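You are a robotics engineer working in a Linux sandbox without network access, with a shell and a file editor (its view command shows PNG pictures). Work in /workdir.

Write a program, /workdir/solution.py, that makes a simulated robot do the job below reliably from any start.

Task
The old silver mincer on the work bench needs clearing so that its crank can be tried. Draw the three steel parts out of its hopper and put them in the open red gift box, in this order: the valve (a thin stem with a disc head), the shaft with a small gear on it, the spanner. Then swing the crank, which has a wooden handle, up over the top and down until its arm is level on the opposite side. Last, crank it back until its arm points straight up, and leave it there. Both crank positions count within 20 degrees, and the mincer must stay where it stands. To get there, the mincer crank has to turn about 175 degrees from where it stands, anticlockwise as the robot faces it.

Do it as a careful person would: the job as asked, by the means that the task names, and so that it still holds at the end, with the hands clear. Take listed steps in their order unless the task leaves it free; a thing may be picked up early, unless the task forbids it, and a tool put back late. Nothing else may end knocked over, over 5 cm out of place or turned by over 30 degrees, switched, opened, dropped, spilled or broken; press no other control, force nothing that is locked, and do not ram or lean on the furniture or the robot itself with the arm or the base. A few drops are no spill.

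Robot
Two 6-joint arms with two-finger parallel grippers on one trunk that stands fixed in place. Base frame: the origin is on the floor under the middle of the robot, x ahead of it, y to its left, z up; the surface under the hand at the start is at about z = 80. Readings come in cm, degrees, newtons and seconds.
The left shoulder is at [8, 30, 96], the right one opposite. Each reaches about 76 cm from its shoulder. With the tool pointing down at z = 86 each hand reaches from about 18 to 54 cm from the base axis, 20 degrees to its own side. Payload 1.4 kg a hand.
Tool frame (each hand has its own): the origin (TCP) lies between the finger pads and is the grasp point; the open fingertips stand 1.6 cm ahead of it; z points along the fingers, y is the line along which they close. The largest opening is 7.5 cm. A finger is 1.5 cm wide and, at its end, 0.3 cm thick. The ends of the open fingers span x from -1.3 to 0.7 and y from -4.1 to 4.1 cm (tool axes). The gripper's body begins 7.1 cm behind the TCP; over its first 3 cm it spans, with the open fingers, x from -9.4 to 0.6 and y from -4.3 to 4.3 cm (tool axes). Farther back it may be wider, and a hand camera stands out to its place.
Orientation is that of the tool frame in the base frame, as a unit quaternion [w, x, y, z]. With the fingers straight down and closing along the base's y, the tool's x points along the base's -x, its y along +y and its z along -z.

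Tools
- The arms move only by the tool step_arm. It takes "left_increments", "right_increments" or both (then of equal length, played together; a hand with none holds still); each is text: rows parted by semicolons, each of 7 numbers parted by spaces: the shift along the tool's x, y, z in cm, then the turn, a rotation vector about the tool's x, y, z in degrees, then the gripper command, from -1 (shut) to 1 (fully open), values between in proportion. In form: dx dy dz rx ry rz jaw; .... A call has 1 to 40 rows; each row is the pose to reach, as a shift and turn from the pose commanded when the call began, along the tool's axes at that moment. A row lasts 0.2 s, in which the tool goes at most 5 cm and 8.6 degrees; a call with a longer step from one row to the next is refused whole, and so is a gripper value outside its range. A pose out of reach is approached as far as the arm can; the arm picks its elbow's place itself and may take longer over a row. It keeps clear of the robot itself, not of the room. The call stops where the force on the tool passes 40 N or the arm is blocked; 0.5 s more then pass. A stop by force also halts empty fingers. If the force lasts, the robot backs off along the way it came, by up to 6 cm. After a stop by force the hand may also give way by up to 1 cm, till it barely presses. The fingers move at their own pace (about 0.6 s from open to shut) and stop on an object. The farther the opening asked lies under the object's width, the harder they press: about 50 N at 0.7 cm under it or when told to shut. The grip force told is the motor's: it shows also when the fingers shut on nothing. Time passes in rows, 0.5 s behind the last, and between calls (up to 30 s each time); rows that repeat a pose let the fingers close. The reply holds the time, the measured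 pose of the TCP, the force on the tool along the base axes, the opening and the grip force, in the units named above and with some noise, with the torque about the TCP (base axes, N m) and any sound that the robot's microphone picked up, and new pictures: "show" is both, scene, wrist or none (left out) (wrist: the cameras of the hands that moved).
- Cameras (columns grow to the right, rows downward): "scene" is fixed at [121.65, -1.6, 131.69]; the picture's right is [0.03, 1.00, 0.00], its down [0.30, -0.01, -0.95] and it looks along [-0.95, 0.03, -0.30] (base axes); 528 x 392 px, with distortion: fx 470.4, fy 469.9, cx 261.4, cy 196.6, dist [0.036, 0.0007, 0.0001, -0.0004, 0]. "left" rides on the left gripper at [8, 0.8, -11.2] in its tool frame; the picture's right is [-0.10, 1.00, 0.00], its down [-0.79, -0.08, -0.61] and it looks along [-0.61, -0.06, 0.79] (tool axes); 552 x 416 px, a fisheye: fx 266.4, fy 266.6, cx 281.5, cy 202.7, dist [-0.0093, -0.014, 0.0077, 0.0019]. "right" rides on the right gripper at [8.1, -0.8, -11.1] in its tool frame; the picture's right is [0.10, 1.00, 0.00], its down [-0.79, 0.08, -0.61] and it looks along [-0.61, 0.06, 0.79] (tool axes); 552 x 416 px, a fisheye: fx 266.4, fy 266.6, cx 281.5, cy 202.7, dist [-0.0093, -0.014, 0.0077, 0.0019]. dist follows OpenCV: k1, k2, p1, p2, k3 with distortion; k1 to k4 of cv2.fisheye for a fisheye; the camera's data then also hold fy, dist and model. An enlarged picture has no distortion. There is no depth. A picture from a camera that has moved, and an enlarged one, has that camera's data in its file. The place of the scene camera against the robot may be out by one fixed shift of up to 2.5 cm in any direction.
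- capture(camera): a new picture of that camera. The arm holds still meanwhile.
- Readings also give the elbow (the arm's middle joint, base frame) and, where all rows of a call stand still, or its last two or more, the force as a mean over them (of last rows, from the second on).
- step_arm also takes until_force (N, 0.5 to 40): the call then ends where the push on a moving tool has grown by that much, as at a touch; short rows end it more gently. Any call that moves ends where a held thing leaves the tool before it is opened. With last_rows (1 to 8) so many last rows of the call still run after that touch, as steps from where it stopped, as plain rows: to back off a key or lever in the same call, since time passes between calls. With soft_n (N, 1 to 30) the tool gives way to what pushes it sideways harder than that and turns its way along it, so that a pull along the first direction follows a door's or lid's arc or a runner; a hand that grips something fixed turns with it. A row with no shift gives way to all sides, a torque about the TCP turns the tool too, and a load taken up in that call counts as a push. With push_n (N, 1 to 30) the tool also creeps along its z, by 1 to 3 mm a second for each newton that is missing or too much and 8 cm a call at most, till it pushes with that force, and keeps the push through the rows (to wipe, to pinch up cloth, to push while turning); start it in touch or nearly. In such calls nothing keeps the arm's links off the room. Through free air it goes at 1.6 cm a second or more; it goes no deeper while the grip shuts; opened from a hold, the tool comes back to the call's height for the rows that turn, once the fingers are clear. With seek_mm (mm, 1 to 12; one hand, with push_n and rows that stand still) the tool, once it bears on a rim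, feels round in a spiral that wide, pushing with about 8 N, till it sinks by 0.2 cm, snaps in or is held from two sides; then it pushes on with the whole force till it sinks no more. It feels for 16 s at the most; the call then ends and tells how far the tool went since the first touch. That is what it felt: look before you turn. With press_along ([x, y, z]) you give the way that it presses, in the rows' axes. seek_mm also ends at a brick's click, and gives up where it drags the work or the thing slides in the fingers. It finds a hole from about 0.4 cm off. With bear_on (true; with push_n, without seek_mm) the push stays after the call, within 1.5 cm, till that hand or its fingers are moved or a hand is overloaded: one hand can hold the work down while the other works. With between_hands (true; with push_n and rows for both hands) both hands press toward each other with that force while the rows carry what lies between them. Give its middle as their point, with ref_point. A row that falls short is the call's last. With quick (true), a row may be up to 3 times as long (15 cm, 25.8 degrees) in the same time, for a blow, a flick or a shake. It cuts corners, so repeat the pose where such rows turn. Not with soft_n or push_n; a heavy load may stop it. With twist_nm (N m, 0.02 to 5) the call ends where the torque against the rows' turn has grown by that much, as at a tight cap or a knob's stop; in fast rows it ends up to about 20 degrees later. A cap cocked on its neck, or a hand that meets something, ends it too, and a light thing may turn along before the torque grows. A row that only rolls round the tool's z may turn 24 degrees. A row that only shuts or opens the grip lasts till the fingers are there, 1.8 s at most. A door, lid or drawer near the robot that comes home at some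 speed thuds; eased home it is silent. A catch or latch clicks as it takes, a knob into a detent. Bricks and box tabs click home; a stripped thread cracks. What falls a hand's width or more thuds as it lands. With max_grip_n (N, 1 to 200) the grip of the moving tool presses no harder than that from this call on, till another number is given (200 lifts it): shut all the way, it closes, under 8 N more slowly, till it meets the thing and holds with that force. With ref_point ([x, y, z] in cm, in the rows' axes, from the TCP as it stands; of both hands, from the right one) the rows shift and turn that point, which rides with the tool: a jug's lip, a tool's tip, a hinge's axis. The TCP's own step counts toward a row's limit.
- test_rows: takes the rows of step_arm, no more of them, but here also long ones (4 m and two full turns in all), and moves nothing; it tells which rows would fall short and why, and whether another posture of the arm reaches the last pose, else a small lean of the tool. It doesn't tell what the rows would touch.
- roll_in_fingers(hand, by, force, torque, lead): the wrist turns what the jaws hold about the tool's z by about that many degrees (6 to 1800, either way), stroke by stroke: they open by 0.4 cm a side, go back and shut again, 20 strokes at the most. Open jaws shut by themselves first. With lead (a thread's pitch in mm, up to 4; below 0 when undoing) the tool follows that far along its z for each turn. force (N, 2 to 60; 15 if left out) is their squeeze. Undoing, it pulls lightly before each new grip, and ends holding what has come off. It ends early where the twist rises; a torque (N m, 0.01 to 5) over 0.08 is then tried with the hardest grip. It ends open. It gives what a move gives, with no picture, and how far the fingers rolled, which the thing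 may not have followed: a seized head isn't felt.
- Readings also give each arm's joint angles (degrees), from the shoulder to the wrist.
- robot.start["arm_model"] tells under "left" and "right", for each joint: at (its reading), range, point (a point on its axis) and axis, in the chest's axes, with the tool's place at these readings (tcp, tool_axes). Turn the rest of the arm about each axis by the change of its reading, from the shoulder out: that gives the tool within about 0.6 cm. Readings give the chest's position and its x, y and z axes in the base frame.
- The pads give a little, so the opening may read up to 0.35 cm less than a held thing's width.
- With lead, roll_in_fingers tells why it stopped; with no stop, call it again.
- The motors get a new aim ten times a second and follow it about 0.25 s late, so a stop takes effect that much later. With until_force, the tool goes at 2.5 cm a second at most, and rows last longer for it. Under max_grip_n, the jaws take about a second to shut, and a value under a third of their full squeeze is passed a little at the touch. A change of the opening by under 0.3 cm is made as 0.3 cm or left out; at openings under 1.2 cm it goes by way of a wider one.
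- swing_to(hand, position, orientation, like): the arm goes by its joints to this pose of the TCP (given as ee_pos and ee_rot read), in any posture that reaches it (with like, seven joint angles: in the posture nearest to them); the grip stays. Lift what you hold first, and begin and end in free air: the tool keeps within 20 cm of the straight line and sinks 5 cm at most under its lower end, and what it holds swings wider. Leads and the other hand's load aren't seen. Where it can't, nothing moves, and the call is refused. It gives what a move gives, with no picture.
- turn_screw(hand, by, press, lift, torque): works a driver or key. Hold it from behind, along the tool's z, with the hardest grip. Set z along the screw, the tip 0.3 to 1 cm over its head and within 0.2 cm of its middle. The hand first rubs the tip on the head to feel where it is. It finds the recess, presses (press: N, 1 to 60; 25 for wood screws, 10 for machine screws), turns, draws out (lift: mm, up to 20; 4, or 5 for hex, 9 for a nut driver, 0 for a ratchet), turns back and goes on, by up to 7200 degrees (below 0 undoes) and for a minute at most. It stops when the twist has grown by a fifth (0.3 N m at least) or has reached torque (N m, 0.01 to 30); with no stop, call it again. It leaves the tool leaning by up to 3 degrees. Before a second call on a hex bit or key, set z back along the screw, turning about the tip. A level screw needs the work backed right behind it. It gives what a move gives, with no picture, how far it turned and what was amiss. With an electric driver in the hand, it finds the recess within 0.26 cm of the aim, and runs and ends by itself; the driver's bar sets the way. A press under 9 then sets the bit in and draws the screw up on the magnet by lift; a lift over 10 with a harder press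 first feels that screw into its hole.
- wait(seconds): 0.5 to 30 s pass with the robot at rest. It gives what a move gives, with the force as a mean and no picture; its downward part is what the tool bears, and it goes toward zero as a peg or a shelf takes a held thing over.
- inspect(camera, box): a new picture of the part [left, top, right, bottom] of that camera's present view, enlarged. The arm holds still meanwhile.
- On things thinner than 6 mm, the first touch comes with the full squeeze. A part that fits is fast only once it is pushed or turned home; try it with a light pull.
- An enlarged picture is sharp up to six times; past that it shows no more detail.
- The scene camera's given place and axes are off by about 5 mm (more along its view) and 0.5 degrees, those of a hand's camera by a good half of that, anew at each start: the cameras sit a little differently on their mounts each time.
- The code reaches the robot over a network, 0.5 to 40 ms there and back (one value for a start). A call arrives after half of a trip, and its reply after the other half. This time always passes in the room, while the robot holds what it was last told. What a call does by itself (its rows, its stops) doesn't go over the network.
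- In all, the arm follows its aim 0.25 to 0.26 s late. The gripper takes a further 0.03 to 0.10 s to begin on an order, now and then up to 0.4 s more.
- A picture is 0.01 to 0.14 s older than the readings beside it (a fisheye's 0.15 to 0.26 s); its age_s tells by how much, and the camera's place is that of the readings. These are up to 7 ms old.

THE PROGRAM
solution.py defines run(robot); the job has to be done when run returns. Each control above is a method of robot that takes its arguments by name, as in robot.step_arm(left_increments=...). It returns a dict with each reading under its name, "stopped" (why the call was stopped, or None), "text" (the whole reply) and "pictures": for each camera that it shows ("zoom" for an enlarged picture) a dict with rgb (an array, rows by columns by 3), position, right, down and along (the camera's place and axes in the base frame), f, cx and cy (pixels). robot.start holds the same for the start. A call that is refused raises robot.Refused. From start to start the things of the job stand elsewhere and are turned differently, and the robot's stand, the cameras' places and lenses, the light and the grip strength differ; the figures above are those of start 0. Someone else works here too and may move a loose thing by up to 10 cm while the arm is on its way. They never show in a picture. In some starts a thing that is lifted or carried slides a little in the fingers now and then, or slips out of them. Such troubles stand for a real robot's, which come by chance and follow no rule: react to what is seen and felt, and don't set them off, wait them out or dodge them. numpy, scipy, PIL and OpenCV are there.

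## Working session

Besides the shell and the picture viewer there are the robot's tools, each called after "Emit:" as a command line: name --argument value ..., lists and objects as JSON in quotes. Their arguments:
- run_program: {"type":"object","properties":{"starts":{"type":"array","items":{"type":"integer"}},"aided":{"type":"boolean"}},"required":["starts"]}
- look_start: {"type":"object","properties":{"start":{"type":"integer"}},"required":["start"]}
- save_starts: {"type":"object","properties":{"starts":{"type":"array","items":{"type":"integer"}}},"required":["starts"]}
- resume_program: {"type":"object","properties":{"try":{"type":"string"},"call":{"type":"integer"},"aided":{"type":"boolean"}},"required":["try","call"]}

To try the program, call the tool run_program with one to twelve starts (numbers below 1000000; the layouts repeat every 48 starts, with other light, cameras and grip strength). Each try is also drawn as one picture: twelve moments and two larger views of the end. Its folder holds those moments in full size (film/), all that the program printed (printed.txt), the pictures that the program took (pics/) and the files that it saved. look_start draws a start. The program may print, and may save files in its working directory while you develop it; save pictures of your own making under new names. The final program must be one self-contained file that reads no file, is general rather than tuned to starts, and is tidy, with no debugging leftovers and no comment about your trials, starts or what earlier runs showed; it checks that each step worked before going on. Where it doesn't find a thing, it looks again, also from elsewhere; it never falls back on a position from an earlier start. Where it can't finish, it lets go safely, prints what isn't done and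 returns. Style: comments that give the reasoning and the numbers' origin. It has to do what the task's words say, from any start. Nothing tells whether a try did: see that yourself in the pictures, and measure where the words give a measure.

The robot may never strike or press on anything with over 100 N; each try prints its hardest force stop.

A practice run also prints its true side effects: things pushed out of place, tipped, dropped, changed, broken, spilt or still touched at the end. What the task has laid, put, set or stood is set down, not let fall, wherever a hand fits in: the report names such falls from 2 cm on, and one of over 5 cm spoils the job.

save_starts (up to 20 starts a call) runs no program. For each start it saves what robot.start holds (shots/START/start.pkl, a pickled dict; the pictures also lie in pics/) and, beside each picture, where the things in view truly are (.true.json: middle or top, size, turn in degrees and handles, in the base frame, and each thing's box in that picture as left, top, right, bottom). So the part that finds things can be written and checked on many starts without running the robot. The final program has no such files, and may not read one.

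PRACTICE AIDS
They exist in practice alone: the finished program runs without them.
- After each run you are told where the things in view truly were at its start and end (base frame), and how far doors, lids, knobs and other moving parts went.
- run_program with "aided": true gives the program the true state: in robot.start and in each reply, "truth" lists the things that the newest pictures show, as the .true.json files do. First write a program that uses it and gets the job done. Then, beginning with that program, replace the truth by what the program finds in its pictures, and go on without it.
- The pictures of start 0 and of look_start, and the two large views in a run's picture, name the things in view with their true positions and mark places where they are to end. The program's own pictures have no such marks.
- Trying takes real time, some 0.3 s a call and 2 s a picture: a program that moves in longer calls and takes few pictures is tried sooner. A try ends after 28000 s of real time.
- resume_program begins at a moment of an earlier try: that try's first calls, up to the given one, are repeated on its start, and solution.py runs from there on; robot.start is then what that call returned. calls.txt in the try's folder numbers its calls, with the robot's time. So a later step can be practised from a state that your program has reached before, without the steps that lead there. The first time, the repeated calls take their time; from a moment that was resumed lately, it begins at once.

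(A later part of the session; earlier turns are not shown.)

Emit:
run_program --starts '[9615,9616,9617,9618,9620,9624,9625,9626,9627,9628,9629,9631]'

```text
start 9615: the program ran to its end; ended at 422 s after 278 calls; force stops 0; side effects: none; picture: runs/039_start9615/film.png
truly, at the start (base frame, cm): engine valve middle [68.3, 0.3, 97.8], turned 65.0 degrees; gift box middle [48.9, -36.3, 84.8], turned -103.0 degrees; pinion shaft middle [64.8, -3.2, 98.0], turned 65.0 degrees; old spanner middle [67.0, 0.2, 97.5], turned 65.0 degrees; mincer crank middle [57.6, -11.6, 91.9], turned to -56.8 degrees (shut 0.0, open 360.0); tag drawer middle [60.7, 15.5, 66.9], slid to 0.0 (shut 0.0, open 32.0); ribbon bracelet middle [72.5, 24.0, 81.1], turned -90.0 degrees; sponge middle [75.0, 40.0, 81.6]; strap drawer middle [60.7, -35.0, 66.9], slid to 0.0 (shut 0.0, open 32.0); mincer ornament middle [70.8, -0.1, 87.8], turned 90.0 degrees; mincer ring nut middle [72.3, 0.1, 90.7], turned to 0.0 degrees (shut 0.0, open 120.0)
truly, at the end (base frame, cm): engine valve middle [48.5, -37.0, 81.4], turned -28.0 degrees; gift box middle [48.9, -36.2, 84.8], turned -103.0 degrees; pinion shaft middle [50.9, -16.0, 81.2], turned -84.0 degrees; old spanner middle [67.0, 0.2, 97.5], turned 65.0 degrees; mincer crank middle [57.6, -11.6, 91.8], turned to -57.1 degrees (shut 0.0, open 360.0); ribbon bracelet middle [72.5, 24.0, 81.1], turned -90.0 degrees; sponge middle [75.0, 40.0, 81.6]; corded bracelet middle [75.0, -49.0, 80.8], turned -90.0 degrees; leather key fob middle [75.0, -30.9, 80.3], turned -90.0 degrees; mincer ornament middle [70.8, -0.1, 87.8], turned 90.0 degrees; brown fob key ring middle [75.0, -26.8, 80.3], turned to -0.1 degrees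 (shut -120.0, open 120.0); mincer ring nut middle [72.3, 0.1, 90.7], turned to 0.0 degrees (shut 0.0, open 120.0); strap drawer middle [60.7, -35.0, 66.9], slid to 0.0 (shut 0.0, open 32.0); ribbon bracelet middle [82.5, -40.0, 81.2], turned -90.0 degrees
truly, parts that move: mincer crank turns from 0 (shut) to 360 (open) degrees: -56.8 at the start, -57.1 to -56.8 on the way, -57.1 at the end; tag drawer slides from 0 (shut) to 320 (open) mm: 0 at the start, 0 to 0 on the way, 0 at the end; strap drawer slides from 0 (shut) to 320 (open) mm: 0 at the start, 0 to 0 on the way, 0 at the end; mincer ring nut turns from 0 (shut) to 120 (open) degrees: 0 at the start, 0 to 0 on the way, 0 at the end; brown fob key ring turns from -120 (shut) to 120 (open) degrees: -0.1 at the start, -0.1 to -0.1 on the way, -0.1 at the end; brown fob rivet slides from 0 (shut) to 3 (open) mm: 0 at the start, 0 to 0 on the way, 0 at the end; teal fob rivet slides from 0 (shut) to 3 (open) mm: 0 at the start, 0 to 0 on the way, 0 at the end; teal fob key ring turns from -120 (shut) to 120 (open) degrees: -0.1 at the start, -0.1 to -0.1 on the way, -0.1 at the end
Trouble: the part has slipped out of the right hand
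Trouble: the part has slipped out of the right hand
Trouble: the shaft lies where no hand can take it
Trouble: the shaft lies where no hand can take it
Trouble: the shaft lies where no hand can take it
Trouble: the shaft isn't found
Not done: the shaft into the gift box; the spanner into the gift box; the crank over to level; the crank back to upright

start 9616: the program ran to its end; ended at 310 s after 234 calls; force stops 0; side effects: none; picture: runs/039_start9616/film.png
truly, at the start (base frame, cm): engine valve middle [73.3, 0.3, 97.8], turned 65.0 degrees; gift box middle [62.6, -42.8, 84.8], turned 89.0 degrees; pinion shaft middle [69.8, -3.2, 98.0], turned 65.0 degrees; old spanner middle [72.0, 0.2, 97.5], turned 65.0 degrees; mincer crank middle [62.6, -11.6, 91.9], turned to -56.8 degrees (shut 0.0, open 360.0); strap drawer middle [65.7, -35.0, 66.9], slid to 0.0 (shut 0.0, open 32.0); tag drawer middle [65.7, 15.5, 66.9], slid to 0.0 (shut 0.0, open 32.0); ribbon bracelet middle [77.5, 24.0, 81.1], turned -90.0 degrees; leather key fob middle [80.0, -30.9, 80.3], turned -90.0 degrees; care card middle [78.5, -17.2, 80.1], turned -90.0 degrees; sponge middle [80.0, 40.0, 81.6]; mincer ornament middle [75.8, -0.1, 87.8], turned 90.0 degrees
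truly, at the end (base frame, cm): engine valve middle [62.7, -39.6, 81.4], turned -83.0 degrees; gift box middle [62.6, -42.8, 84.8], turned 89.0 degrees; pinion shaft middle [62.0, -45.0, 81.6], turned 63.0 degrees; old spanner middle [63.3, -40.9, 80.6], turned 97.0 degrees; mincer crank middle [62.5, 0.6, 102.4], turned to 28.0 degrees (shut 0.0, open 360.0); ribbon bracelet middle [77.5, 24.0, 81.1], turned -90.0 degrees; sponge middle [80.0, 40.0, 81.6]; corded bracelet middle [80.0, -49.0, 80.8], turned -90.0 degrees; mincer ornament middle [75.7, -0.2, 87.8], turned 88.0 degrees; leather key fob middle [80.0, -30.9, 80.3], turned -90.0 degrees; mincer ring nut middle [77.2, -0.1, 90.7], turned to 0.0 degrees (shut 0.0, open 120.0); brown fob key ring middle [80.0, -26.8, 80.3], turned to -0.1 degrees (shut -120.0, open 120.0); strap drawer middle [65.7, -35.0, 66.9], slid to 0.0 (shut 0.0, open 32.0); ribbon bracelet middle [87.5, -40.0, 81.2], turned -90.0 degrees
truly, parts that move: mincer crank turns from 0 (shut) to 360 (open) degrees: -56.8 at the start, -57.2 to 117.2 on the way, 28 at the end; strap drawer slides from 0 (shut) to 320 (open) mm: 0 at the start, 0 to 0 on the way, 0 at the end; tag drawer slides from 0 (shut) to 320 (open) mm: 0 at the start, 0 to 0 on the way, 0 at the end; mincer ring nut turns from 0 (shut) to 120 (open) degrees: 0 at the start, 0 to 0 on the way, 0 at the end; brown fob key ring turns from -120 (shut) to 120 (open) degrees: -0.1 at the start, -0.1 to -0.1 on the way, -0.1 at the end; press ram slides from 0 (shut) to 30 (open) mm: 0 at the start, 0 to 0 on the way, 0 at the end; press lever turns from 0 (shut) to 63 (open) degrees: -0 at the start, -0 to -0 on the way, -0 at the end; teal fob key ring turns from -120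 (shut) to 120 (open) degrees: -0.1 at the start, -0.1 to -0.1 on the way, -0.1 at the end
Done: the three parts are in the gift box, and the crank has been over and stands upright.

start 9617: the program ran to its end; ended at 297 s after 219 calls; force stops 0; side effects: none; picture: runs/039_start9617/film.png
truly, at the start (base frame, cm): engine valve middle [68.3, 0.3, 97.8], turned 65.0 degrees; gift box middle [54.2, -34.2, 84.8], turned 3.0 degrees; pinion shaft middle [64.8, -3.2, 98.0], turned 65.0 degrees; old spanner middle [67.0, 0.2, 97.5], turned 65.0 degrees; mincer crank middle [57.6, -11.6, 91.9], turned to -56.8 degrees (shut 0.0, open 360.0); strap drawer middle [60.7, -35.0, 66.9], slid to 0.0 (shut 0.0, open 32.0); tag drawer middle [60.7, 15.5, 66.9], slid to 0.0 (shut 0.0, open 32.0); ribbon bracelet middle [72.5, 24.0, 81.1], turned -90.0 degrees; leather key fob middle [75.0, -30.9, 80.3], turned -90.0 degrees; care card middle [73.5, -17.2, 80.1], turned -90.0 degrees; sponge middle [75.0, 40.0, 81.6]; corded bracelet middle [75.0, -49.0, 80.8], turned -90.0 degrees; mincer ornament middle [70.8, -0.1, 87.8], turned 90.0 degrees; leather key fob middle [81.5, -30.9, 80.3], turned -90.0 degrees; mincer ring nut middle [72.3, 0.1, 90.7], turned to 0.0 degrees (shut 0.0, open 120.0); ribbon bracelet middle [82.5, -40.0, 81.2], turned -90.0 degrees
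truly, at the end (base frame, cm): engine valve middle [54.0, -34.7, 81.4], turned -37.0 degrees; gift box middle [54.2, -34.2, 84.8], turned 3.0 degrees; pinion shaft middle [53.7, -31.9, 81.6], turned -65.0 degrees; old spanner middle [54.6, -38.2, 80.6], turned 81.0 degrees; mincer crank middle [57.5, 0.5, 102.4], turned to 27.8 degrees (shut 0.0, open 360.0); ribbon bracelet middle [72.5, 24.0, 81.1], turned -90.0 degrees; corded bracelet middle [75.0, -49.0, 80.8], turned -90.0 degrees; sponge middle [75.0, 40.0, 81.6]; leather key fob middle [75.0, -30.9, 80.3], turned -90.0 degrees; mincer ornament middle [70.7, -0.2, 87.8], turned 88.0 degrees; mincer ring nut middle [72.2, -0.1, 90.7], turned to 0.0 degrees (shut 0.0, open 120.0); strap drawer middle [60.7, -35.0, 66.9], slid to 0.0 (shut 0.0, open 32.0); ribbon bracelet middle [82.5, -40.0, 81.2], turned -90.0 degrees
truly, parts that move: mincer crank turns from 0 (shut) to 360 (open) degrees: -56.8 at the start, -57.6 to 118.2 on the way, 27.8 at the end; strap drawer slides from 0 (shut) to 320 (open) mm: 0 at the start, 0 to 0 on the way, 0 at the end; tag drawer slides from 0 (shut) to 320 (open) mm: 0 at the start, 0 to 0 on the way, 0 at the end; mincer ring nut turns from 0 (shut) to 120 (open) degrees: 0 at the start, 0 to 0 on the way, 0 at the end; brown fob rivet slides from 0 (shut) to 3 (open) mm: 0 at the start, 0 to 0 on the way, 0 at the end; brown fob key ring turns from -120 (shut) to 120 (open) degrees: -0.1 at the start, -0.1 to -0.1 on the way, -0.1 at the end; teal fob key ring turns from -120 (shut) to 120 (open) degrees: -0.1 at the start, -0.1 to -0.1 on the way, -0.1 at the end; teal fob rivet slides from 0 (shut) to 3 (open) mm: 0 at the start, 0 to 0 on the way, 0 at the end
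Done: the three parts are in the gift box, and the crank has been over and stands upright.

start 9618: the program ran to its end; ended at 297 s after 222 calls; force stops 0; side effects: none; picture: runs/039_start9618/film.png
truly, at the start (base frame, cm): engine valve middle [68.3, 10.3, 97.8], turned 65.0 degrees; gift box middle [56.5, -15.1, 84.8], turned 1.0 degrees; pinion shaft middle [64.8, 6.8, 98.0], turned 65.0 degrees; old spanner middle [67.0, 10.2, 97.5], turned 65.0 degrees; mincer crank middle [57.6, -1.6, 91.9], turned to -56.8 degrees (shut 0.0, open 360.0); tag drawer middle [60.7, 25.5, 66.9], slid to 0.0 (shut 0.0, open 32.0); strap drawer middle [60.7, -25.0, 66.9], slid to 0.0 (shut 0.0, open 32.0); ribbon bracelet middle [72.5, 34.0, 81.1], turned -90.0 degrees; mincer ornament middle [70.8, 9.9, 87.8], turned 90.0 degrees; leather key fob middle [75.0, -20.9, 80.3], turned -90.0 degrees; mincer ring nut middle [72.3, 10.1, 90.7], turned to 0.0 degrees (shut 0.0, open 120.0); sponge middle [75.0, 50.0, 81.6]; care card middle [73.5, -7.2, 80.1], turned -90.0 degrees; ribbon bracelet middle [82.5, -30.0, 81.2], turned -90.0 degrees; leather key fob middle [81.5, -20.9, 80.3], turned -90.0 degrees; leather strap middle [71.5, -60.0, 80.2], turned -92.0 degrees
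truly, at the end (base frame, cm): engine valve middle [56.2, -14.8, 81.4], turned -75.0 degrees; gift box middle [56.5, -15.1, 84.8], turned 1.0 degrees; old spanner middle [56.8, -11.2, 80.6], turned -76.0 degrees; mincer crank middle [57.5, 10.3, 102.4], turned to 28.5 degrees (shut 0.0, open 360.0); mincer ornament middle [70.8, 9.9, 87.8], turned 90.0 degrees; mincer ring nut middle [72.3, 10.0, 90.7], turned to 0.0 degrees (shut 0.0, open 120.0); ribbon bracelet middle [72.5, 34.0, 81.1], turned -90.0 degrees; corded bracelet middle [75.0, -39.0, 80.8], turned -90.0 degrees; leather strap middle [71.5, -60.0, 80.2], turned -92.0 degrees; sponge middle [75.0, 50.0, 81.6]; leather strap middle [77.0, -58.0, 80.2], turned -90.0 degrees; tag drawer middle [60.7, 25.5, 66.9], slid to 0.0 (shut 0.0, open 32.0); leather key fob middle [75.0, -20.9, 80.3], turned -90.0 degrees; box lid middle [84.2, 31.0, 83.2], turned -86.0 degrees
truly, parts that move: mincer crank turns from 0 (shut) to 360 (open) degrees: -56.8 at the start, -57.2 to 116.7 on the way, 28.5 at the end; tag drawer slides from 0 (shut) to 320 (open) mm: 0 at the start, 0 to 0 on the way, 0 at the end; strap drawer slides from 0 (shut) to 320 (open) mm: 0 at the start, 0 to 0 on the way, 0 at the end; mincer ring nut turns from 0 (shut) to 120 (open) degrees: 0 at the start, 0 to 0 on the way, 0 at the end; brown fob key ring turns from -120 (shut) to 120 (open) degrees: -0.1 at the start, -0.1 to -0.1 on the way, -0.1 at the end; teal fob key ring turns from -120 (shut) to 120 (open) degrees: -0.1 at the start, -0.1 to -0.1 on the way, -0.1 at the end; brown fob rivet slides from 0 (shut) to 3 (open) mm: 0 at the start, 0 to 0 on the way, 0 at the end; teal fob rivet slides from 0 (shut) to 3 (open) mm: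 0 at the start, 0 to 0 on the way, 0 at the end
Done: the three parts are in the gift box, and the crank has been over and stands upright.

start 9620: the program ran to its end; ended at 292 s after 222 calls; force stops 0; side effects: none; picture: runs/039_start9620/film.png
truly, at the start (base frame, cm): engine valve middle [68.3, 5.3, 97.8], turned 65.0 degrees; gift box middle [60.0, -38.2, 84.8], turned 43.0 degrees; pinion shaft middle [64.8, 1.8, 98.0], turned 65.0 degrees; old spanner middle [67.0, 5.2, 97.5], turned 65.0 degrees; mincer crank middle [57.6, -6.6, 91.9], turned to -56.8 degrees (shut 0.0, open 360.0); strap drawer middle [60.7, -30.0, 66.9], slid to 0.0 (shut 0.0, open 32.0); tag drawer middle [60.7, 20.5, 66.9], slid to 0.0 (shut 0.0, open 32.0); ribbon bracelet middle [72.5, 29.0, 81.1], turned -90.0 degrees; leather key fob middle [75.0, -25.9, 80.3], turned -90.0 degrees; brown fob key ring middle [75.0, -21.8, 80.3], turned to -0.1 degrees (shut -120.0, open 120.0); mincer ornament middle [70.8, 4.9, 87.8], turned 90.0 degrees; corded bracelet middle [75.0, -44.0, 80.8], turned -90.0 degrees; sponge middle [75.0, 45.0, 81.6]; care card middle [73.5, -12.2, 80.1], turned -90.0 degrees; mincer ring nut middle [72.3, 5.1, 90.7], turned to 0.0 degrees (shut 0.0, open 120.0); leather key fob middle [81.5, -25.9, 80.3], turned -90.0 degrees
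truly, at the end (base frame, cm): engine valve middle [58.9, -38.9, 81.4], turned 53.0 degrees; gift box middle [60.1, -38.1, 84.8], turned 43.0 degrees; pinion shaft middle [61.6, -36.1, 81.6], turned -109.0 degrees; mincer crank middle [57.5, 5.4, 102.4], turned to 28.2 degrees (shut 0.0, open 360.0); ribbon bracelet middle [72.5, 29.0, 81.1], turned -90.0 degrees; mincer ornament middle [70.8, 4.8, 87.8], turned 89.0 degrees; mincer ring nut middle [72.3, 4.9, 90.7], turned to 0.0 degrees (shut 0.0, open 120.0); corded bracelet middle [75.0, -44.0, 80.8], turned -90.0 degrees; sponge middle [75.0, 45.0, 81.6]; leather key fob middle [75.0, -25.9, 80.3], turned -90.0 degrees; leather strap middle [71.5, -65.0, 80.2], turned -92.0 degrees; tag drawer middle [60.7, 20.5, 66.9], slid to 0.0 (shut 0.0, open 32.0); box lid middle [84.2, 26.0, 83.2], turned -86.0 degrees; brown fob key ring middle [75.0, -21.8, 80.3], turned to -0.1 degrees (shut -120.0, open 120.0)
truly, parts that move: mincer crank turns from 0 (shut) to 360 (open) degrees: -56.8 at the start, -57.2 to 116.7 on the way, 28.2 at the end; strap drawer slides from 0 (shut) to 320 (open) mm: 0 at the start, 0 to 0 on the way, 0 at the end; tag drawer slides from 0 (shut) to 320 (open) mm: 0 at the start, 0 to 0 on the way, 0 at the end; brown fob key ring turns from -120 (shut) to 120 (open) degrees: -0.1 at the start, -0.1 to -0.1 on the way, -0.1 at the end; mincer ring nut turns from 0 (shut) to 120 (open) degrees: 0 at the start, 0 to 0 on the way, 0 at the end; teal fob key ring turns from -120 (shut) to 120 (open) degrees: -0.1 at the start, -0.1 to -0.1 on the way, -0.1 at the end; brown fob rivet slides from 0 (shut) to 3 (open) mm: 0 at the start, 0 to 0 on the way, 0 at the end; teal fob rivet slides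 from 0 (shut) to 3 (open) mm: 0 at the start, 0 to 0 on the way, 0 at the end
Done: the three parts are in the gift box, and the crank has been over and stands upright.

start 9624: the program ran to its end; ended at 303 s after 230 calls; force stops 0; side effects: none; picture: runs/039_start9624/film.png
truly, at the start (base frame, cm): engine valve middle [63.3, 5.3, 97.8], turned 65.0 degrees; gift box middle [47.2, -22.4, 84.8], turned -153.0 degrees; pinion shaft middle [59.8, 1.8, 98.0], turned 65.0 degrees; old spanner middle [62.0, 5.2, 97.5], turned 65.0 degrees; mincer crank middle [52.6, -6.6, 91.9], turned to -56.8 degrees (shut 0.0, open 360.0); tag drawer middle [55.7, 20.5, 66.9], slid to 0.0 (shut 0.0, open 32.0); ribbon bracelet middle [67.5, 29.0, 81.1], turned -90.0 degrees; strap drawer middle [55.7, -30.0, 66.9], slid to 0.0 (shut 0.0, open 32.0); mincer ornament middle [65.8, 4.9, 87.8], turned 90.0 degrees; sponge middle [70.0, 45.0, 81.6]; mincer ring nut middle [67.3, 5.1, 90.7], turned to 0.0 degrees (shut 0.0, open 120.0); box lid middle [79.2, 26.0, 83.2], turned -86.0 degrees; leather key fob middle [70.0, -25.9, 80.3], turned -90.0 degrees; gift box middle [79.2, 26.0, 81.6], turned -86.0 degrees; brown fob key ring middle [70.0, -21.8, 80.3], turned to -0.1 degrees (shut -120.0, open 120.0); corded bracelet middle [70.0, -44.0, 80.8], turned -90.0 degrees
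truly, at the end (base frame, cm): engine valve middle [46.5, -21.6, 81.4], turned -76.0 degrees; gift box middle [47.2, -22.4, 84.8], turned -153.0 degrees; pinion shaft middle [49.0, -24.7, 81.6], turned -89.0 degrees; old spanner middle [46.2, -20.0, 81.3], turned 32.0 degrees; mincer crank middle [52.5, 5.6, 102.4], turned to 28.4 degrees (shut 0.0, open 360.0); ribbon bracelet middle [67.5, 29.0, 81.1], turned -90.0 degrees; mincer ornament middle [65.7, 4.8, 87.8], turned 88.0 degrees; corded bracelet middle [70.0, -44.0, 80.8], turned -90.0 degrees; mincer ring nut middle [67.3, 4.9, 90.7], turned to 0.0 degrees (shut 0.0, open 120.0); leather key fob middle [70.0, -25.9, 80.3], turned -90.0 degrees; sponge middle [70.0, 45.0, 81.6]; brown fob key ring middle [70.0, -21.8, 80.3], turned to -0.1 degrees (shut -120.0, open 120.0); leather strap middle [66.5, -65.0, 80.2], turned -92.0 degrees; ribbon bracelet middle [77.5, -35.0, 81.2], turned -90.0 degrees; strap drawer middle [55.7, -30.0, 66.9], slid to 0.0 (shut 0.0, open 32.0); tag drawer middle [55.7, 20.5, 66.9], slid to 0.0 (shut 0.0, open 32.0)
truly, parts that move: mincer crank turns from 0 (shut) to 360 (open) degrees: -56.8 at the start, -57.3 to 119.3 on the way, 28.4 at the end; tag drawer slides from 0 (shut) to 320 (open) mm: 0 at the start, 0 to 0 on the way, 0 at the end; strap drawer slides from 0 (shut) to 320 (open) mm: 0 at the start, 0 to 0 on the way, 0 at the end; mincer ring nut turns from 0 (shut) to 120 (open) degrees: 0 at the start, 0 to 0 on the way, 0 at the end; brown fob key ring turns from -120 (shut) to 120 (open) degrees: -0.1 at the start, -0.1 to -0.1 on the way, -0.1 at the end; brown fob rivet slides from 0 (shut) to 3 (open) mm: 0 at the start, 0 to 0 on the way, 0 at the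 end; teal fob key ring turns from -120 (shut) to 120 (open) degrees: -0.1 at the start, -0.1 to -0.1 on the way, -0.1 at the end; teal fob rivet slides from 0 (shut) to 3 (open) mm: 0 at the start, 0 to 0 on the way, 0 at the end
Done: the three parts are in the gift box, and the crank has been over and stands upright.

start 9625: the program ran to its end; ended at 313 s after 239 calls; force stops 0; side effects: none; picture: runs/039_start9625/film.png
truly, at the start (base frame, cm): engine valve middle [68.3, 5.3, 97.8], turned 65.0 degrees; gift box middle [56.4, -37.3, 84.8], turned -128.0 degrees; pinion shaft middle [64.8, 1.8, 98.0], turned 65.0 degrees; old spanner middle [67.0, 5.2, 97.5], turned 65.0 degrees; mincer crank middle [57.6, -6.6, 91.9], turned to -56.8 degrees (shut 0.0, open 360.0); strap drawer middle [60.7, -30.0, 66.9], slid to 0.0 (shut 0.0, open 32.0); tag drawer middle [60.7, 20.5, 66.9], slid to 0.0 (shut 0.0, open 32.0); ribbon bracelet middle [72.5, 29.0, 81.1], turned -90.0 degrees; leather key fob middle [75.0, -25.9, 80.3], turned -90.0 degrees; mincer ornament middle [70.8, 4.9, 87.8], turned 90.0 degrees; sponge middle [75.0, 45.0, 81.6]; corded bracelet middle [75.0, -44.0, 80.8], turned -90.0 degrees; care card middle [73.5, -12.2, 80.1], turned -90.0 degrees; mincer ring nut middle [72.3, 5.1, 90.7], turned to 0.0 degrees (shut 0.0, open 120.0); leather key fob middle [81.5, -25.9, 80.3], turned -90.0 degrees; ribbon bracelet middle [82.5, -35.0, 81.2], turned -90.0 degrees
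truly, at the end (base frame, cm): engine valve middle [55.3, -38.2, 81.4], turned 58.0 degrees; gift box middle [56.5, -37.2, 84.8], turned -128.0 degrees; pinion shaft middle [58.2, -35.4, 81.5], turned 80.0 degrees; mincer crank middle [57.5, 5.5, 102.4], turned to 28.4 degrees (shut 0.0, open 360.0); mincer ornament middle [70.7, 4.8, 87.8], turned 89.0 degrees; ribbon bracelet middle [72.5, 29.0, 81.1], turned -90.0 degrees; mincer ring nut middle [72.3, 5.0, 90.7], turned to 0.0 degrees (shut 0.0, open 120.0); corded bracelet middle [75.0, -44.0, 80.8], turned -90.0 degrees; sponge middle [75.0, 45.0, 81.6]; leather strap middle [71.5, -65.0, 80.2], turned -92.0 degrees; leather key fob middle [75.0, -25.9, 80.3], turned -90.0 degrees; tag drawer middle [60.7, 20.5, 66.9], slid to 0.0 (shut 0.0, open 32.0); box lid middle [84.2, 26.0, 83.2], turned -86.0 degrees
truly, parts that move: mincer crank turns from 0 (shut) to 360 (open) degrees: -56.8 at the start, -57.5 to 117.3 on the way, 28.4 at the end; strap drawer slides from 0 (shut) to 320 (open) mm: 0 at the start, 0 to 0 on the way, 0 at the end; tag drawer slides from 0 (shut) to 320 (open) mm: 0 at the start, 0 to 0 on the way, 0 at the end; mincer ring nut turns from 0 (shut) to 120 (open) degrees: 0 at the start, 0 to 0 on the way, 0 at the end; brown fob key ring turns from -120 (shut) to 120 (open) degrees: -0.1 at the start, -0.1 to -0.1 on the way, -0.1 at the end; teal fob key ring turns from -120 (shut) to 120 (open) degrees: -0.1 at the start, -0.1 to -0.1 on the way, -0.1 at the end; teal fob rivet slides from 0 (shut) to 3 (open) mm: 0 at the start, 0 to 0 on the way, 0 at the end; brown fob rivet slides from 0 (shut) to 3 (open) mm: 0 at the start, 0 to 0 on the way, 0 at the end
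Done: the three parts are in the gift box, and the crank has been over and stands upright.

start 9626: the program ran to its end; ended at 309 s after 239 calls; force stops 0; side effects: none; picture: runs/039_start9626/film.png
truly, at the start (base frame, cm): engine valve middle [68.3, 0.3, 97.8], turned 65.0 degrees; gift box middle [60.9, -40.7, 84.8], turned 174.0 degrees; pinion shaft middle [64.8, -3.2, 98.0], turned 65.0 degrees; old spanner middle [67.0, 0.2, 97.5], turned 65.0 degrees; mincer crank middle [57.6, -11.6, 91.9], turned to -56.8 degrees (shut 0.0, open 360.0); strap drawer middle [60.7, -35.0, 66.9], slid to 0.0 (shut 0.0, open 32.0); tag drawer middle [60.7, 15.5, 66.9], slid to 0.0 (shut 0.0, open 32.0); ribbon bracelet middle [72.5, 24.0, 81.1], turned -90.0 degrees; leather key fob middle [75.0, -30.9, 80.3], turned -90.0 degrees; brown fob key ring middle [75.0, -26.8, 80.3], turned to -0.1 degrees (shut -120.0, open 120.0); sponge middle [75.0, 40.0, 81.6]; care card middle [73.5, -17.2, 80.1], turned -90.0 degrees; mincer ornament middle [70.8, -0.1, 87.8], turned 90.0 degrees; corded bracelet middle [75.0, -49.0, 80.8], turned -90.0 degrees; leather key fob middle [81.5, -30.9, 80.3], turned -90.0 degrees; mincer ring nut middle [72.3, 0.1, 90.7], turned to 0.0 degrees (shut 0.0, open 120.0)
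truly, at the end (base frame, cm): engine valve middle [61.1, -41.3, 81.4], turned -47.0 degrees; gift box middle [60.7, -40.7, 84.8], turned 173.0 degrees; pinion shaft middle [61.1, -38.3, 81.5], turned 107.0 degrees; old spanner middle [60.6, -43.7, 80.6], turned -97.0 degrees; mincer crank middle [57.4, 0.7, 102.4], turned to 28.4 degrees (shut 0.0, open 360.0); ribbon bracelet middle [72.5, 24.0, 81.1], turned -90.0 degrees; mincer ornament middle [70.7, -0.2, 87.8], turned 88.0 degrees; sponge middle [75.0, 40.0, 81.6]; corded bracelet middle [75.0, -49.0, 80.8], turned -90.0 degrees; leather key fob middle [75.0, -30.9, 80.3], turned -90.0 degrees; mincer ring nut middle [72.2, -0.1, 90.7], turned to 0.0 degrees (shut 0.0, open 120.0); strap drawer middle [60.7, -35.0, 66.9], slid to 0.0 (shut 0.0, open 32.0)
truly, parts that move: mincer crank turns from 0 (shut) to 360 (open) degrees: -56.8 at the start, -57.3 to 118.3 on the way, 28.4 at the end; strap drawer slides from 0 (shut) to 320 (open) mm: 0 at the start, 0 to 0 on the way, 0 at the end; tag drawer slides from 0 (shut) to 320 (open) mm: 0 at the start, 0 to 0 on the way, 0 at the end; brown fob key ring turns from -120 (shut) to 120 (open) degrees: -0.1 at the start, -0.1 to -0.1 on the way, -0.1 at the end; mincer ring nut turns from 0 (shut) to 120 (open) degrees: 0 at the start, 0 to 0 on the way, 0 at the end; press lever turns from 0 (shut) to 63 (open) degrees: -0 at the start, -0 to -0 on the way, -0 at the end; press ram slides from 0 (shut) to 30 (open) mm: 0 at the start, 0 to 0 on the way, 0 at the end; teal fob key ring turns from -120 (shut) to 120 (open) degrees: -0.1 at the start, -0.1 to -0.1 on the way, -0.1 at the end
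Done: the three parts are in the gift box, and the crank has been over and stands upright.

start 9627: the program ran to its end; ended at 294 s after 217 calls; force stops 0; side effects: none; picture: runs/039_start9627/film.png
truly, at the start (base frame, cm): engine valve middle [68.3, 10.3, 97.8], turned 65.0 degrees; gift box middle [57.3, -36.4, 84.8], turned 64.0 degrees; pinion shaft middle [64.8, 6.8, 98.0], turned 65.0 degrees; old spanner middle [67.0, 10.2, 97.5], turned 65.0 degrees; mincer crank middle [57.6, -1.6, 91.9], turned to -56.8 degrees (shut 0.0, open 360.0); strap drawer middle [60.7, -25.0, 66.9], slid to 0.0 (shut 0.0, open 32.0); tag drawer middle [60.7, 25.5, 66.9], slid to 0.0 (shut 0.0, open 32.0); ribbon bracelet middle [72.5, 34.0, 81.1], turned -90.0 degrees; mincer ornament middle [70.8, 9.9, 87.8], turned 90.0 degrees; corded bracelet middle [75.0, -39.0, 80.8], turned -90.0 degrees; leather key fob middle [75.0, -20.9, 80.3], turned -90.0 degrees; mincer ring nut middle [72.3, 10.1, 90.7], turned to 0.0 degrees (shut 0.0, open 120.0); sponge middle [75.0, 50.0, 81.6]; care card middle [73.5, -7.2, 80.1], turned -90.0 degrees; ribbon bracelet middle [82.5, -30.0, 81.2], turned -90.0 degrees; leather key fob middle [81.5, -20.9, 80.3], turned -90.0 degrees
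truly, at the end (base frame, cm): engine valve middle [56.9, -34.6, 81.4], turned -76.0 degrees; gift box middle [57.3, -36.4, 84.8], turned 64.0 degrees; pinion shaft middle [55.9, -38.0, 81.5], turned -109.0 degrees; old spanner middle [56.8, -38.4, 82.8], turned 71.0 degrees; mincer crank middle [57.5, 10.4, 102.4], turned to 28.0 degrees (shut 0.0, open 360.0); mincer ornament middle [70.8, 9.8, 87.8], turned 89.0 degrees; mincer ring nut middle [72.3, 10.0, 90.7], turned to 0.0 degrees (shut 0.0, open 120.0); ribbon bracelet middle [72.5, 34.0, 81.1], turned -90.0 degrees; corded bracelet middle [75.0, -39.0, 80.8], turned -90.0 degrees; leather strap middle [71.5, -60.0, 80.2], turned -92.0 degrees; leather key fob middle [75.0, -20.9, 80.3], turned -90.0 degrees; leather strap middle [77.0, -58.0, 80.2], turned -90.0 degrees; sponge middle [75.0, 50.0, 81.6]; tag drawer middle [60.7, 25.5, 66.9], slid to 0.0 (shut 0.0, open 32.0); ribbon bracelet middle [82.5, -30.0, 81.2], turned -90.0 degrees; brown fob key ring middle [75.0, -16.8, 80.3], turned to -0.1 degrees (shut -120.0, open 120.0)
truly, parts that move: mincer crank turns from 0 (shut) to 360 (open) degrees: -56.8 at the start, -57.4 to 116.9 on the way, 28 at the end; strap drawer slides from 0 (shut) to 320 (open) mm: 0 at the start, 0 to 0 on the way, 0 at the end; tag drawer slides from 0 (shut) to 320 (open) mm: 0 at the start, 0 to 0 on the way, 0 at the end; mincer ring nut turns from 0 (shut) to 120 (open) degrees: 0 at the start, 0 to 0 on the way, 0 at the end; brown fob rivet slides from 0 (shut) to 3 (open) mm: 0 at the start, 0 to 0 on the way, 0 at the end; brown fob key ring turns from -120 (shut) to 120 (open) degrees: -0.1 at the start, -0.1 to -0.1 on the way, -0.1 at the end; teal fob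 key ring turns from -120 (shut) to 120 (open) degrees: -0.1 at the start, -0.1 to -0.1 on the way, -0.1 at the end; press ram slides from 0 (shut) to 30 (open) mm: 0 at the start, 0 to 0 on the way, 0 at the end
Done: the three parts are in the gift box, and the crank has been over and stands upright.

start 9628: the program ran to its end; ended at 237 s after 176 calls; force stops 0; side effects: none; picture: runs/039_start9628/film.png
truly, at the start (base frame, cm): engine valve middle [68.3, 10.3, 97.8], turned 65.0 degrees; gift box middle [62.7, -26.2, 84.8], turned 76.0 degrees; pinion shaft middle [64.8, 6.8, 98.0], turned 65.0 degrees; old spanner middle [67.0, 10.2, 97.5], turned 65.0 degrees; mincer crank middle [57.6, -1.6, 91.9], turned to -56.8 degrees (shut 0.0, open 360.0); tag drawer middle [60.7, 25.5, 66.9], slid to 0.0 (shut 0.0, open 32.0); strap drawer middle [60.7, -25.0, 66.9], slid to 0.0 (shut 0.0, open 32.0); ribbon bracelet middle [72.5, 34.0, 81.1], turned -90.0 degrees; mincer ornament middle [70.8, 9.9, 87.8], turned 90.0 degrees; leather key fob middle [75.0, -20.9, 80.3], turned -90.0 degrees; brown fob rivet middle [75.0, -19.5, 81.0], slid to 0.0 (shut 0.0, open 0.3); mincer ring nut middle [72.3, 10.1, 90.7], turned to 0.0 degrees (shut 0.0, open 120.0); brown fob key ring middle [75.0, -16.8, 80.3], turned to -0.1 degrees (shut -120.0, open 120.0); sponge middle [75.0, 50.0, 81.6]; care card middle [73.5, -7.2, 80.1], turned -90.0 degrees; ribbon bracelet middle [82.5, -30.0, 81.2], turned -90.0 degrees
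truly, at the end (base frame, cm): engine valve middle [62.0, -25.5, 81.4], turned -33.0 degrees; gift box middle [62.7, -26.2, 84.8], turned 76.0 degrees; pinion shaft middle [53.3, -7.9, 81.2], turned -52.0 degrees; old spanner middle [67.0, 10.2, 97.5], turned 65.0 degrees; mincer crank middle [57.6, -1.6, 91.8], turned to -57.1 degrees (shut 0.0, open 360.0); mincer ornament middle [70.8, 9.9, 87.8], turned 90.0 degrees; mincer ring nut middle [72.3, 10.1, 90.7], turned to 0.0 degrees (shut 0.0, open 120.0); ribbon bracelet middle [72.5, 34.0, 81.1], turned -90.0 degrees; corded bracelet middle [75.0, -39.0, 80.8], turned -90.0 degrees; leather strap middle [71.5, -60.0, 80.2], turned -92.0 degrees; tag drawer middle [60.7, 25.5, 66.9], slid to 0.0 (shut 0.0, open 32.0); sponge middle [75.0, 50.0, 81.6]; leather strap middle [77.0, -58.0, 80.2], turned -90.0 degrees
truly, parts that move: mincer crank turns from 0 (shut) to 360 (open) degrees: -56.8 at the start, -57.1 to -56.8 on the way, -57.1 at the end; tag drawer slides from 0 (shut) to 320 (open) mm: 0 at the start, 0 to 0 on the way, 0 at the end; strap drawer slides from 0 (shut) to 320 (open) mm: 0 at the start, 0 to 0 on the way, 0 at the end; brown fob rivet slides from 0 (shut) to 3 (open) mm: 0 at the start, 0 to 0 on the way, 0 at the end; mincer ring nut turns from 0 (shut) to 120 (open) degrees: 0 at the start, 0 to 0 on the way, 0 at the end; brown fob key ring turns from -120 (shut) to 120 (open) degrees: -0.1 at the start, -0.1 to -0.1 on the way, -0.1 at the end; press lever turns from 0 (shut) to 63 (open) degrees: -0 at the start, -0 to -0 on the way, -0 at the end; press ram slides from 0 (shut) to 30 (open) mm: 0 at the start, 0 to 0 on the way, 0 at the end
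Trouble: the part has slipped out of the right hand
Trouble: the shaft lies where no hand can take it
Trouble: the shaft lies where no hand can take it
Trouble: the shaft lies where no hand can take it
Trouble: the shaft lies where no hand can take it
Trouble: the shaft lies where no hand can take it
Not done: the shaft into the gift box; the spanner into the gift box; the crank over to level; the crank back to upright

start 9629: the program ran to its end; ended at 310 s after 231 calls; force stops 0; side effects: none; picture: runs/039_start9629/film.png
truly, at the start (base frame, cm): engine valve middle [73.3, 10.3, 97.8], turned 65.0 degrees; gift box middle [54.2, -25.1, 84.8], turned 23.0 degrees; pinion shaft middle [69.8, 6.8, 98.0], turned 65.0 degrees; old spanner middle [72.0, 10.2, 97.5], turned 65.0 degrees; mincer crank middle [62.6, -1.6, 91.9], turned to -56.8 degrees (shut 0.0, open 360.0); strap drawer middle [65.7, -25.0, 66.9], slid to 0.0 (shut 0.0, open 32.0); tag drawer middle [65.7, 25.5, 66.9], slid to 0.0 (shut 0.0, open 32.0); mincer ornament middle [75.8, 9.9, 87.8], turned 90.0 degrees; ribbon bracelet middle [77.5, 34.0, 81.1], turned -90.0 degrees; corded bracelet middle [80.0, -39.0, 80.8], turned -90.0 degrees; leather key fob middle [80.0, -20.9, 80.3], turned -90.0 degrees; mincer ring nut middle [77.3, 10.1, 90.7], turned to 0.0 degrees (shut 0.0, open 120.0)
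truly, at the end (base frame, cm): engine valve middle [53.1, -21.2, 81.4], turned 126.0 degrees; gift box middle [54.2, -25.1, 84.8], turned 23.0 degrees; pinion shaft middle [55.2, -28.3, 81.6], turned 89.0 degrees; old spanner middle [53.6, -22.9, 81.3], turned 27.0 degrees; mincer crank middle [62.5, 10.4, 102.4], turned to 28.0 degrees (shut 0.0, open 360.0); mincer ornament middle [75.8, 9.8, 87.8], turned 89.0 degrees; mincer ring nut middle [77.3, 9.9, 90.7], turned to 0.0 degrees (shut 0.0, open 120.0); ribbon bracelet middle [77.5, 34.0, 81.1], turned -90.0 degrees; corded bracelet middle [80.0, -39.0, 80.8], turned -90.0 degrees; leather strap middle [76.5, -60.0, 80.2], turned -92.0 degrees; tag drawer middle [65.7, 25.5, 66.9], slid to 0.0 (shut 0.0, open 32.0); sponge middle [80.0, 50.0, 81.6]; leather strap middle [82.0, -58.0, 80.2], turned -90.0 degrees; leather key fob middle [80.0, -20.9, 80.3], turned -90.0 degrees; box lid middle [89.2, 31.0, 83.2], turned -86.0 degrees
truly, parts that move: mincer crank turns from 0 (shut) to 360 (open) degrees: -56.8 at the start, -57.6 to 116.8 on the way, 28 at the end; strap drawer slides from 0 (shut) to 320 (open) mm: 0 at the start, 0 to 0 on the way, 0 at the end; tag drawer slides from 0 (shut) to 320 (open) mm: 0 at the start, 0 to 0 on the way, 0 at the end; mincer ring nut turns from 0 (shut) to 120 (open) degrees: 0 at the start, 0 to 0 on the way, 0 at the end; brown fob key ring turns from -120 (shut) to 120 (open) degrees: -0.1 at the start, -0.1 to -0.1 on the way, -0.1 at the end; brown fob rivet slides from 0 (shut) to 3 (open) mm: 0 at the start, 0 to 0 on the way, 0 at the end; teal fob rivet slides from 0 (shut) to 3 (open) mm: 0 at the start, 0 to 0 on the way, 0 at the end; teal fob key ring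 turns from -120 (shut) to 120 (open) degrees: -0.1 at the start, -0.1 to -0.1 on the way, -0.1 at the end
Done: the three parts are in the gift box, and the crank has been over and stands upright.

start 9631: the program ran to its end; ended at 295 s after 217 calls; force stops 0; side effects: none; picture: runs/039_start9631/film.png
truly, at the start (base frame, cm): engine valve middle [73.3, 5.3, 97.8], turned 65.0 degrees; gift box middle [60.3, -36.0, 84.8], turned -32.0 degrees; pinion shaft middle [69.8, 1.8, 98.0], turned 65.0 degrees; old spanner middle [72.0, 5.2, 97.5], turned 65.0 degrees; mincer crank middle [62.6, -6.6, 91.9], turned to -56.8 degrees (shut 0.0, open 360.0); strap drawer middle [65.7, -30.0, 66.9], slid to 0.0 (shut 0.0, open 32.0); tag drawer middle [65.7, 20.5, 66.9], slid to 0.0 (shut 0.0, open 32.0); ribbon bracelet middle [77.5, 29.0, 81.1], turned -90.0 degrees; leather key fob middle [80.0, -25.9, 80.3], turned -90.0 degrees; mincer ornament middle [75.8, 4.9, 87.8], turned 90.0 degrees; corded bracelet middle [80.0, -44.0, 80.8], turned -90.0 degrees; care card middle [78.5, -12.2, 80.1], turned -90.0 degrees; sponge middle [80.0, 45.0, 81.6]
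truly, at the end (base frame, cm): engine valve middle [59.6, -36.7, 81.4], turned 67.0 degrees; gift box middle [60.3, -36.0, 84.8], turned -32.0 degrees; pinion shaft middle [61.9, -33.9, 81.6], turned 82.0 degrees; old spanner middle [59.0, -38.3, 81.3], turned -39.0 degrees; mincer crank middle [62.5, 5.5, 102.4], turned to 28.1 degrees (shut 0.0, open 360.0); ribbon bracelet middle [77.5, 29.0, 81.1], turned -90.0 degrees; mincer ornament middle [75.7, 4.8, 87.8], turned 88.0 degrees; corded bracelet middle [80.0, -44.0, 80.8], turned -90.0 degrees; mincer ring nut middle [77.3, 4.9, 90.7], turned to 0.0 degrees (shut 0.0, open 120.0); sponge middle [80.0, 45.0, 81.6]; leather key fob middle [80.0, -25.9, 80.3], turned -90.0 degrees; leather strap middle [76.5, -65.0, 80.2], turned -92.0 degrees; brown fob key ring middle [80.0, -21.8, 80.3], turned to -0.1 degrees (shut -120.0, open 120.0); tag drawer middle [65.7, 20.5, 66.9], slid to 0.0 (shut 0.0, open 32.0); ribbon bracelet middle [87.5, -35.0, 81.2], turned -90.0 degrees; strap drawer middle [65.7, -30.0, 66.9], slid to 0.0 (shut 0.0, open 32.0)
truly, parts that move: mincer crank turns from 0 (shut) to 360 (open) degrees: -56.8 at the start, -57.4 to 119.5 on the way, 28.1 at the end; strap drawer slides from 0 (shut) to 320 (open) mm: 0 at the start, 0 to 0 on the way, 0 at the end; tag drawer slides from 0 (shut) to 320 (open) mm: 0 at the start, 0 to 0 on the way, 0 at the end; mincer ring nut turns from 0 (shut) to 120 (open) degrees: 0 at the start, 0 to 0 on the way, 0 at the end; brown fob key ring turns from -120 (shut) to 120 (open) degrees: -0.1 at the start, -0.1 to -0.1 on the way, -0.1 at the end; teal fob rivet slides from 0 (shut) to 3 (open) mm: 0 at the start, 0 to 0 on the way, 0 at the end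; teal fob key ring turns from -120 (shut) to 120 (open) degrees: -0.1 at the start, -0.1 to -0.1 on the way, -0.1 at the end; brown fob rivet slides from 0 (shut) to 3 (open) mm: 0 at the start, 0 to 0 on the way, 0 at the end
Done: the three parts are in the gift box, and the crank has been over and stands upright.
```

```bash
cd /workdir; ls; ls runs | tail -30; wc -l src/*.py solution.py; cmp solution.py dev/solution_039.py && echo same
```

```text
dev
pics
runs
shots
solution.py
src
src_016
start0
033_start9640
033_start9644
034_start9640
035_start9640
036_start9640
037_start9601
037_start9602
037_start9603
037_start9604
037_start9605
037_start9606
037_start9608
037_start9609
037_start9610
037_start9611
037_start9613
037_start9688
038_start9609
039_start9615
039_start9616
039_start9617
039_start9618
039_start9620
039_start9624
039_start9625
039_start9626
039_start9627
039_start9628
039_start9629
039_start9631
   167 src/a_geometry.py
   209 src/b_vision.py
   114 src/c_things.py
   291 src/d_arms.py
   221 src/e_plan.py
   333 src/f_scene.py
   425 src/g_job.py
    83 src/z_debug.py
  1760 solution.py
  3603 total
same
```

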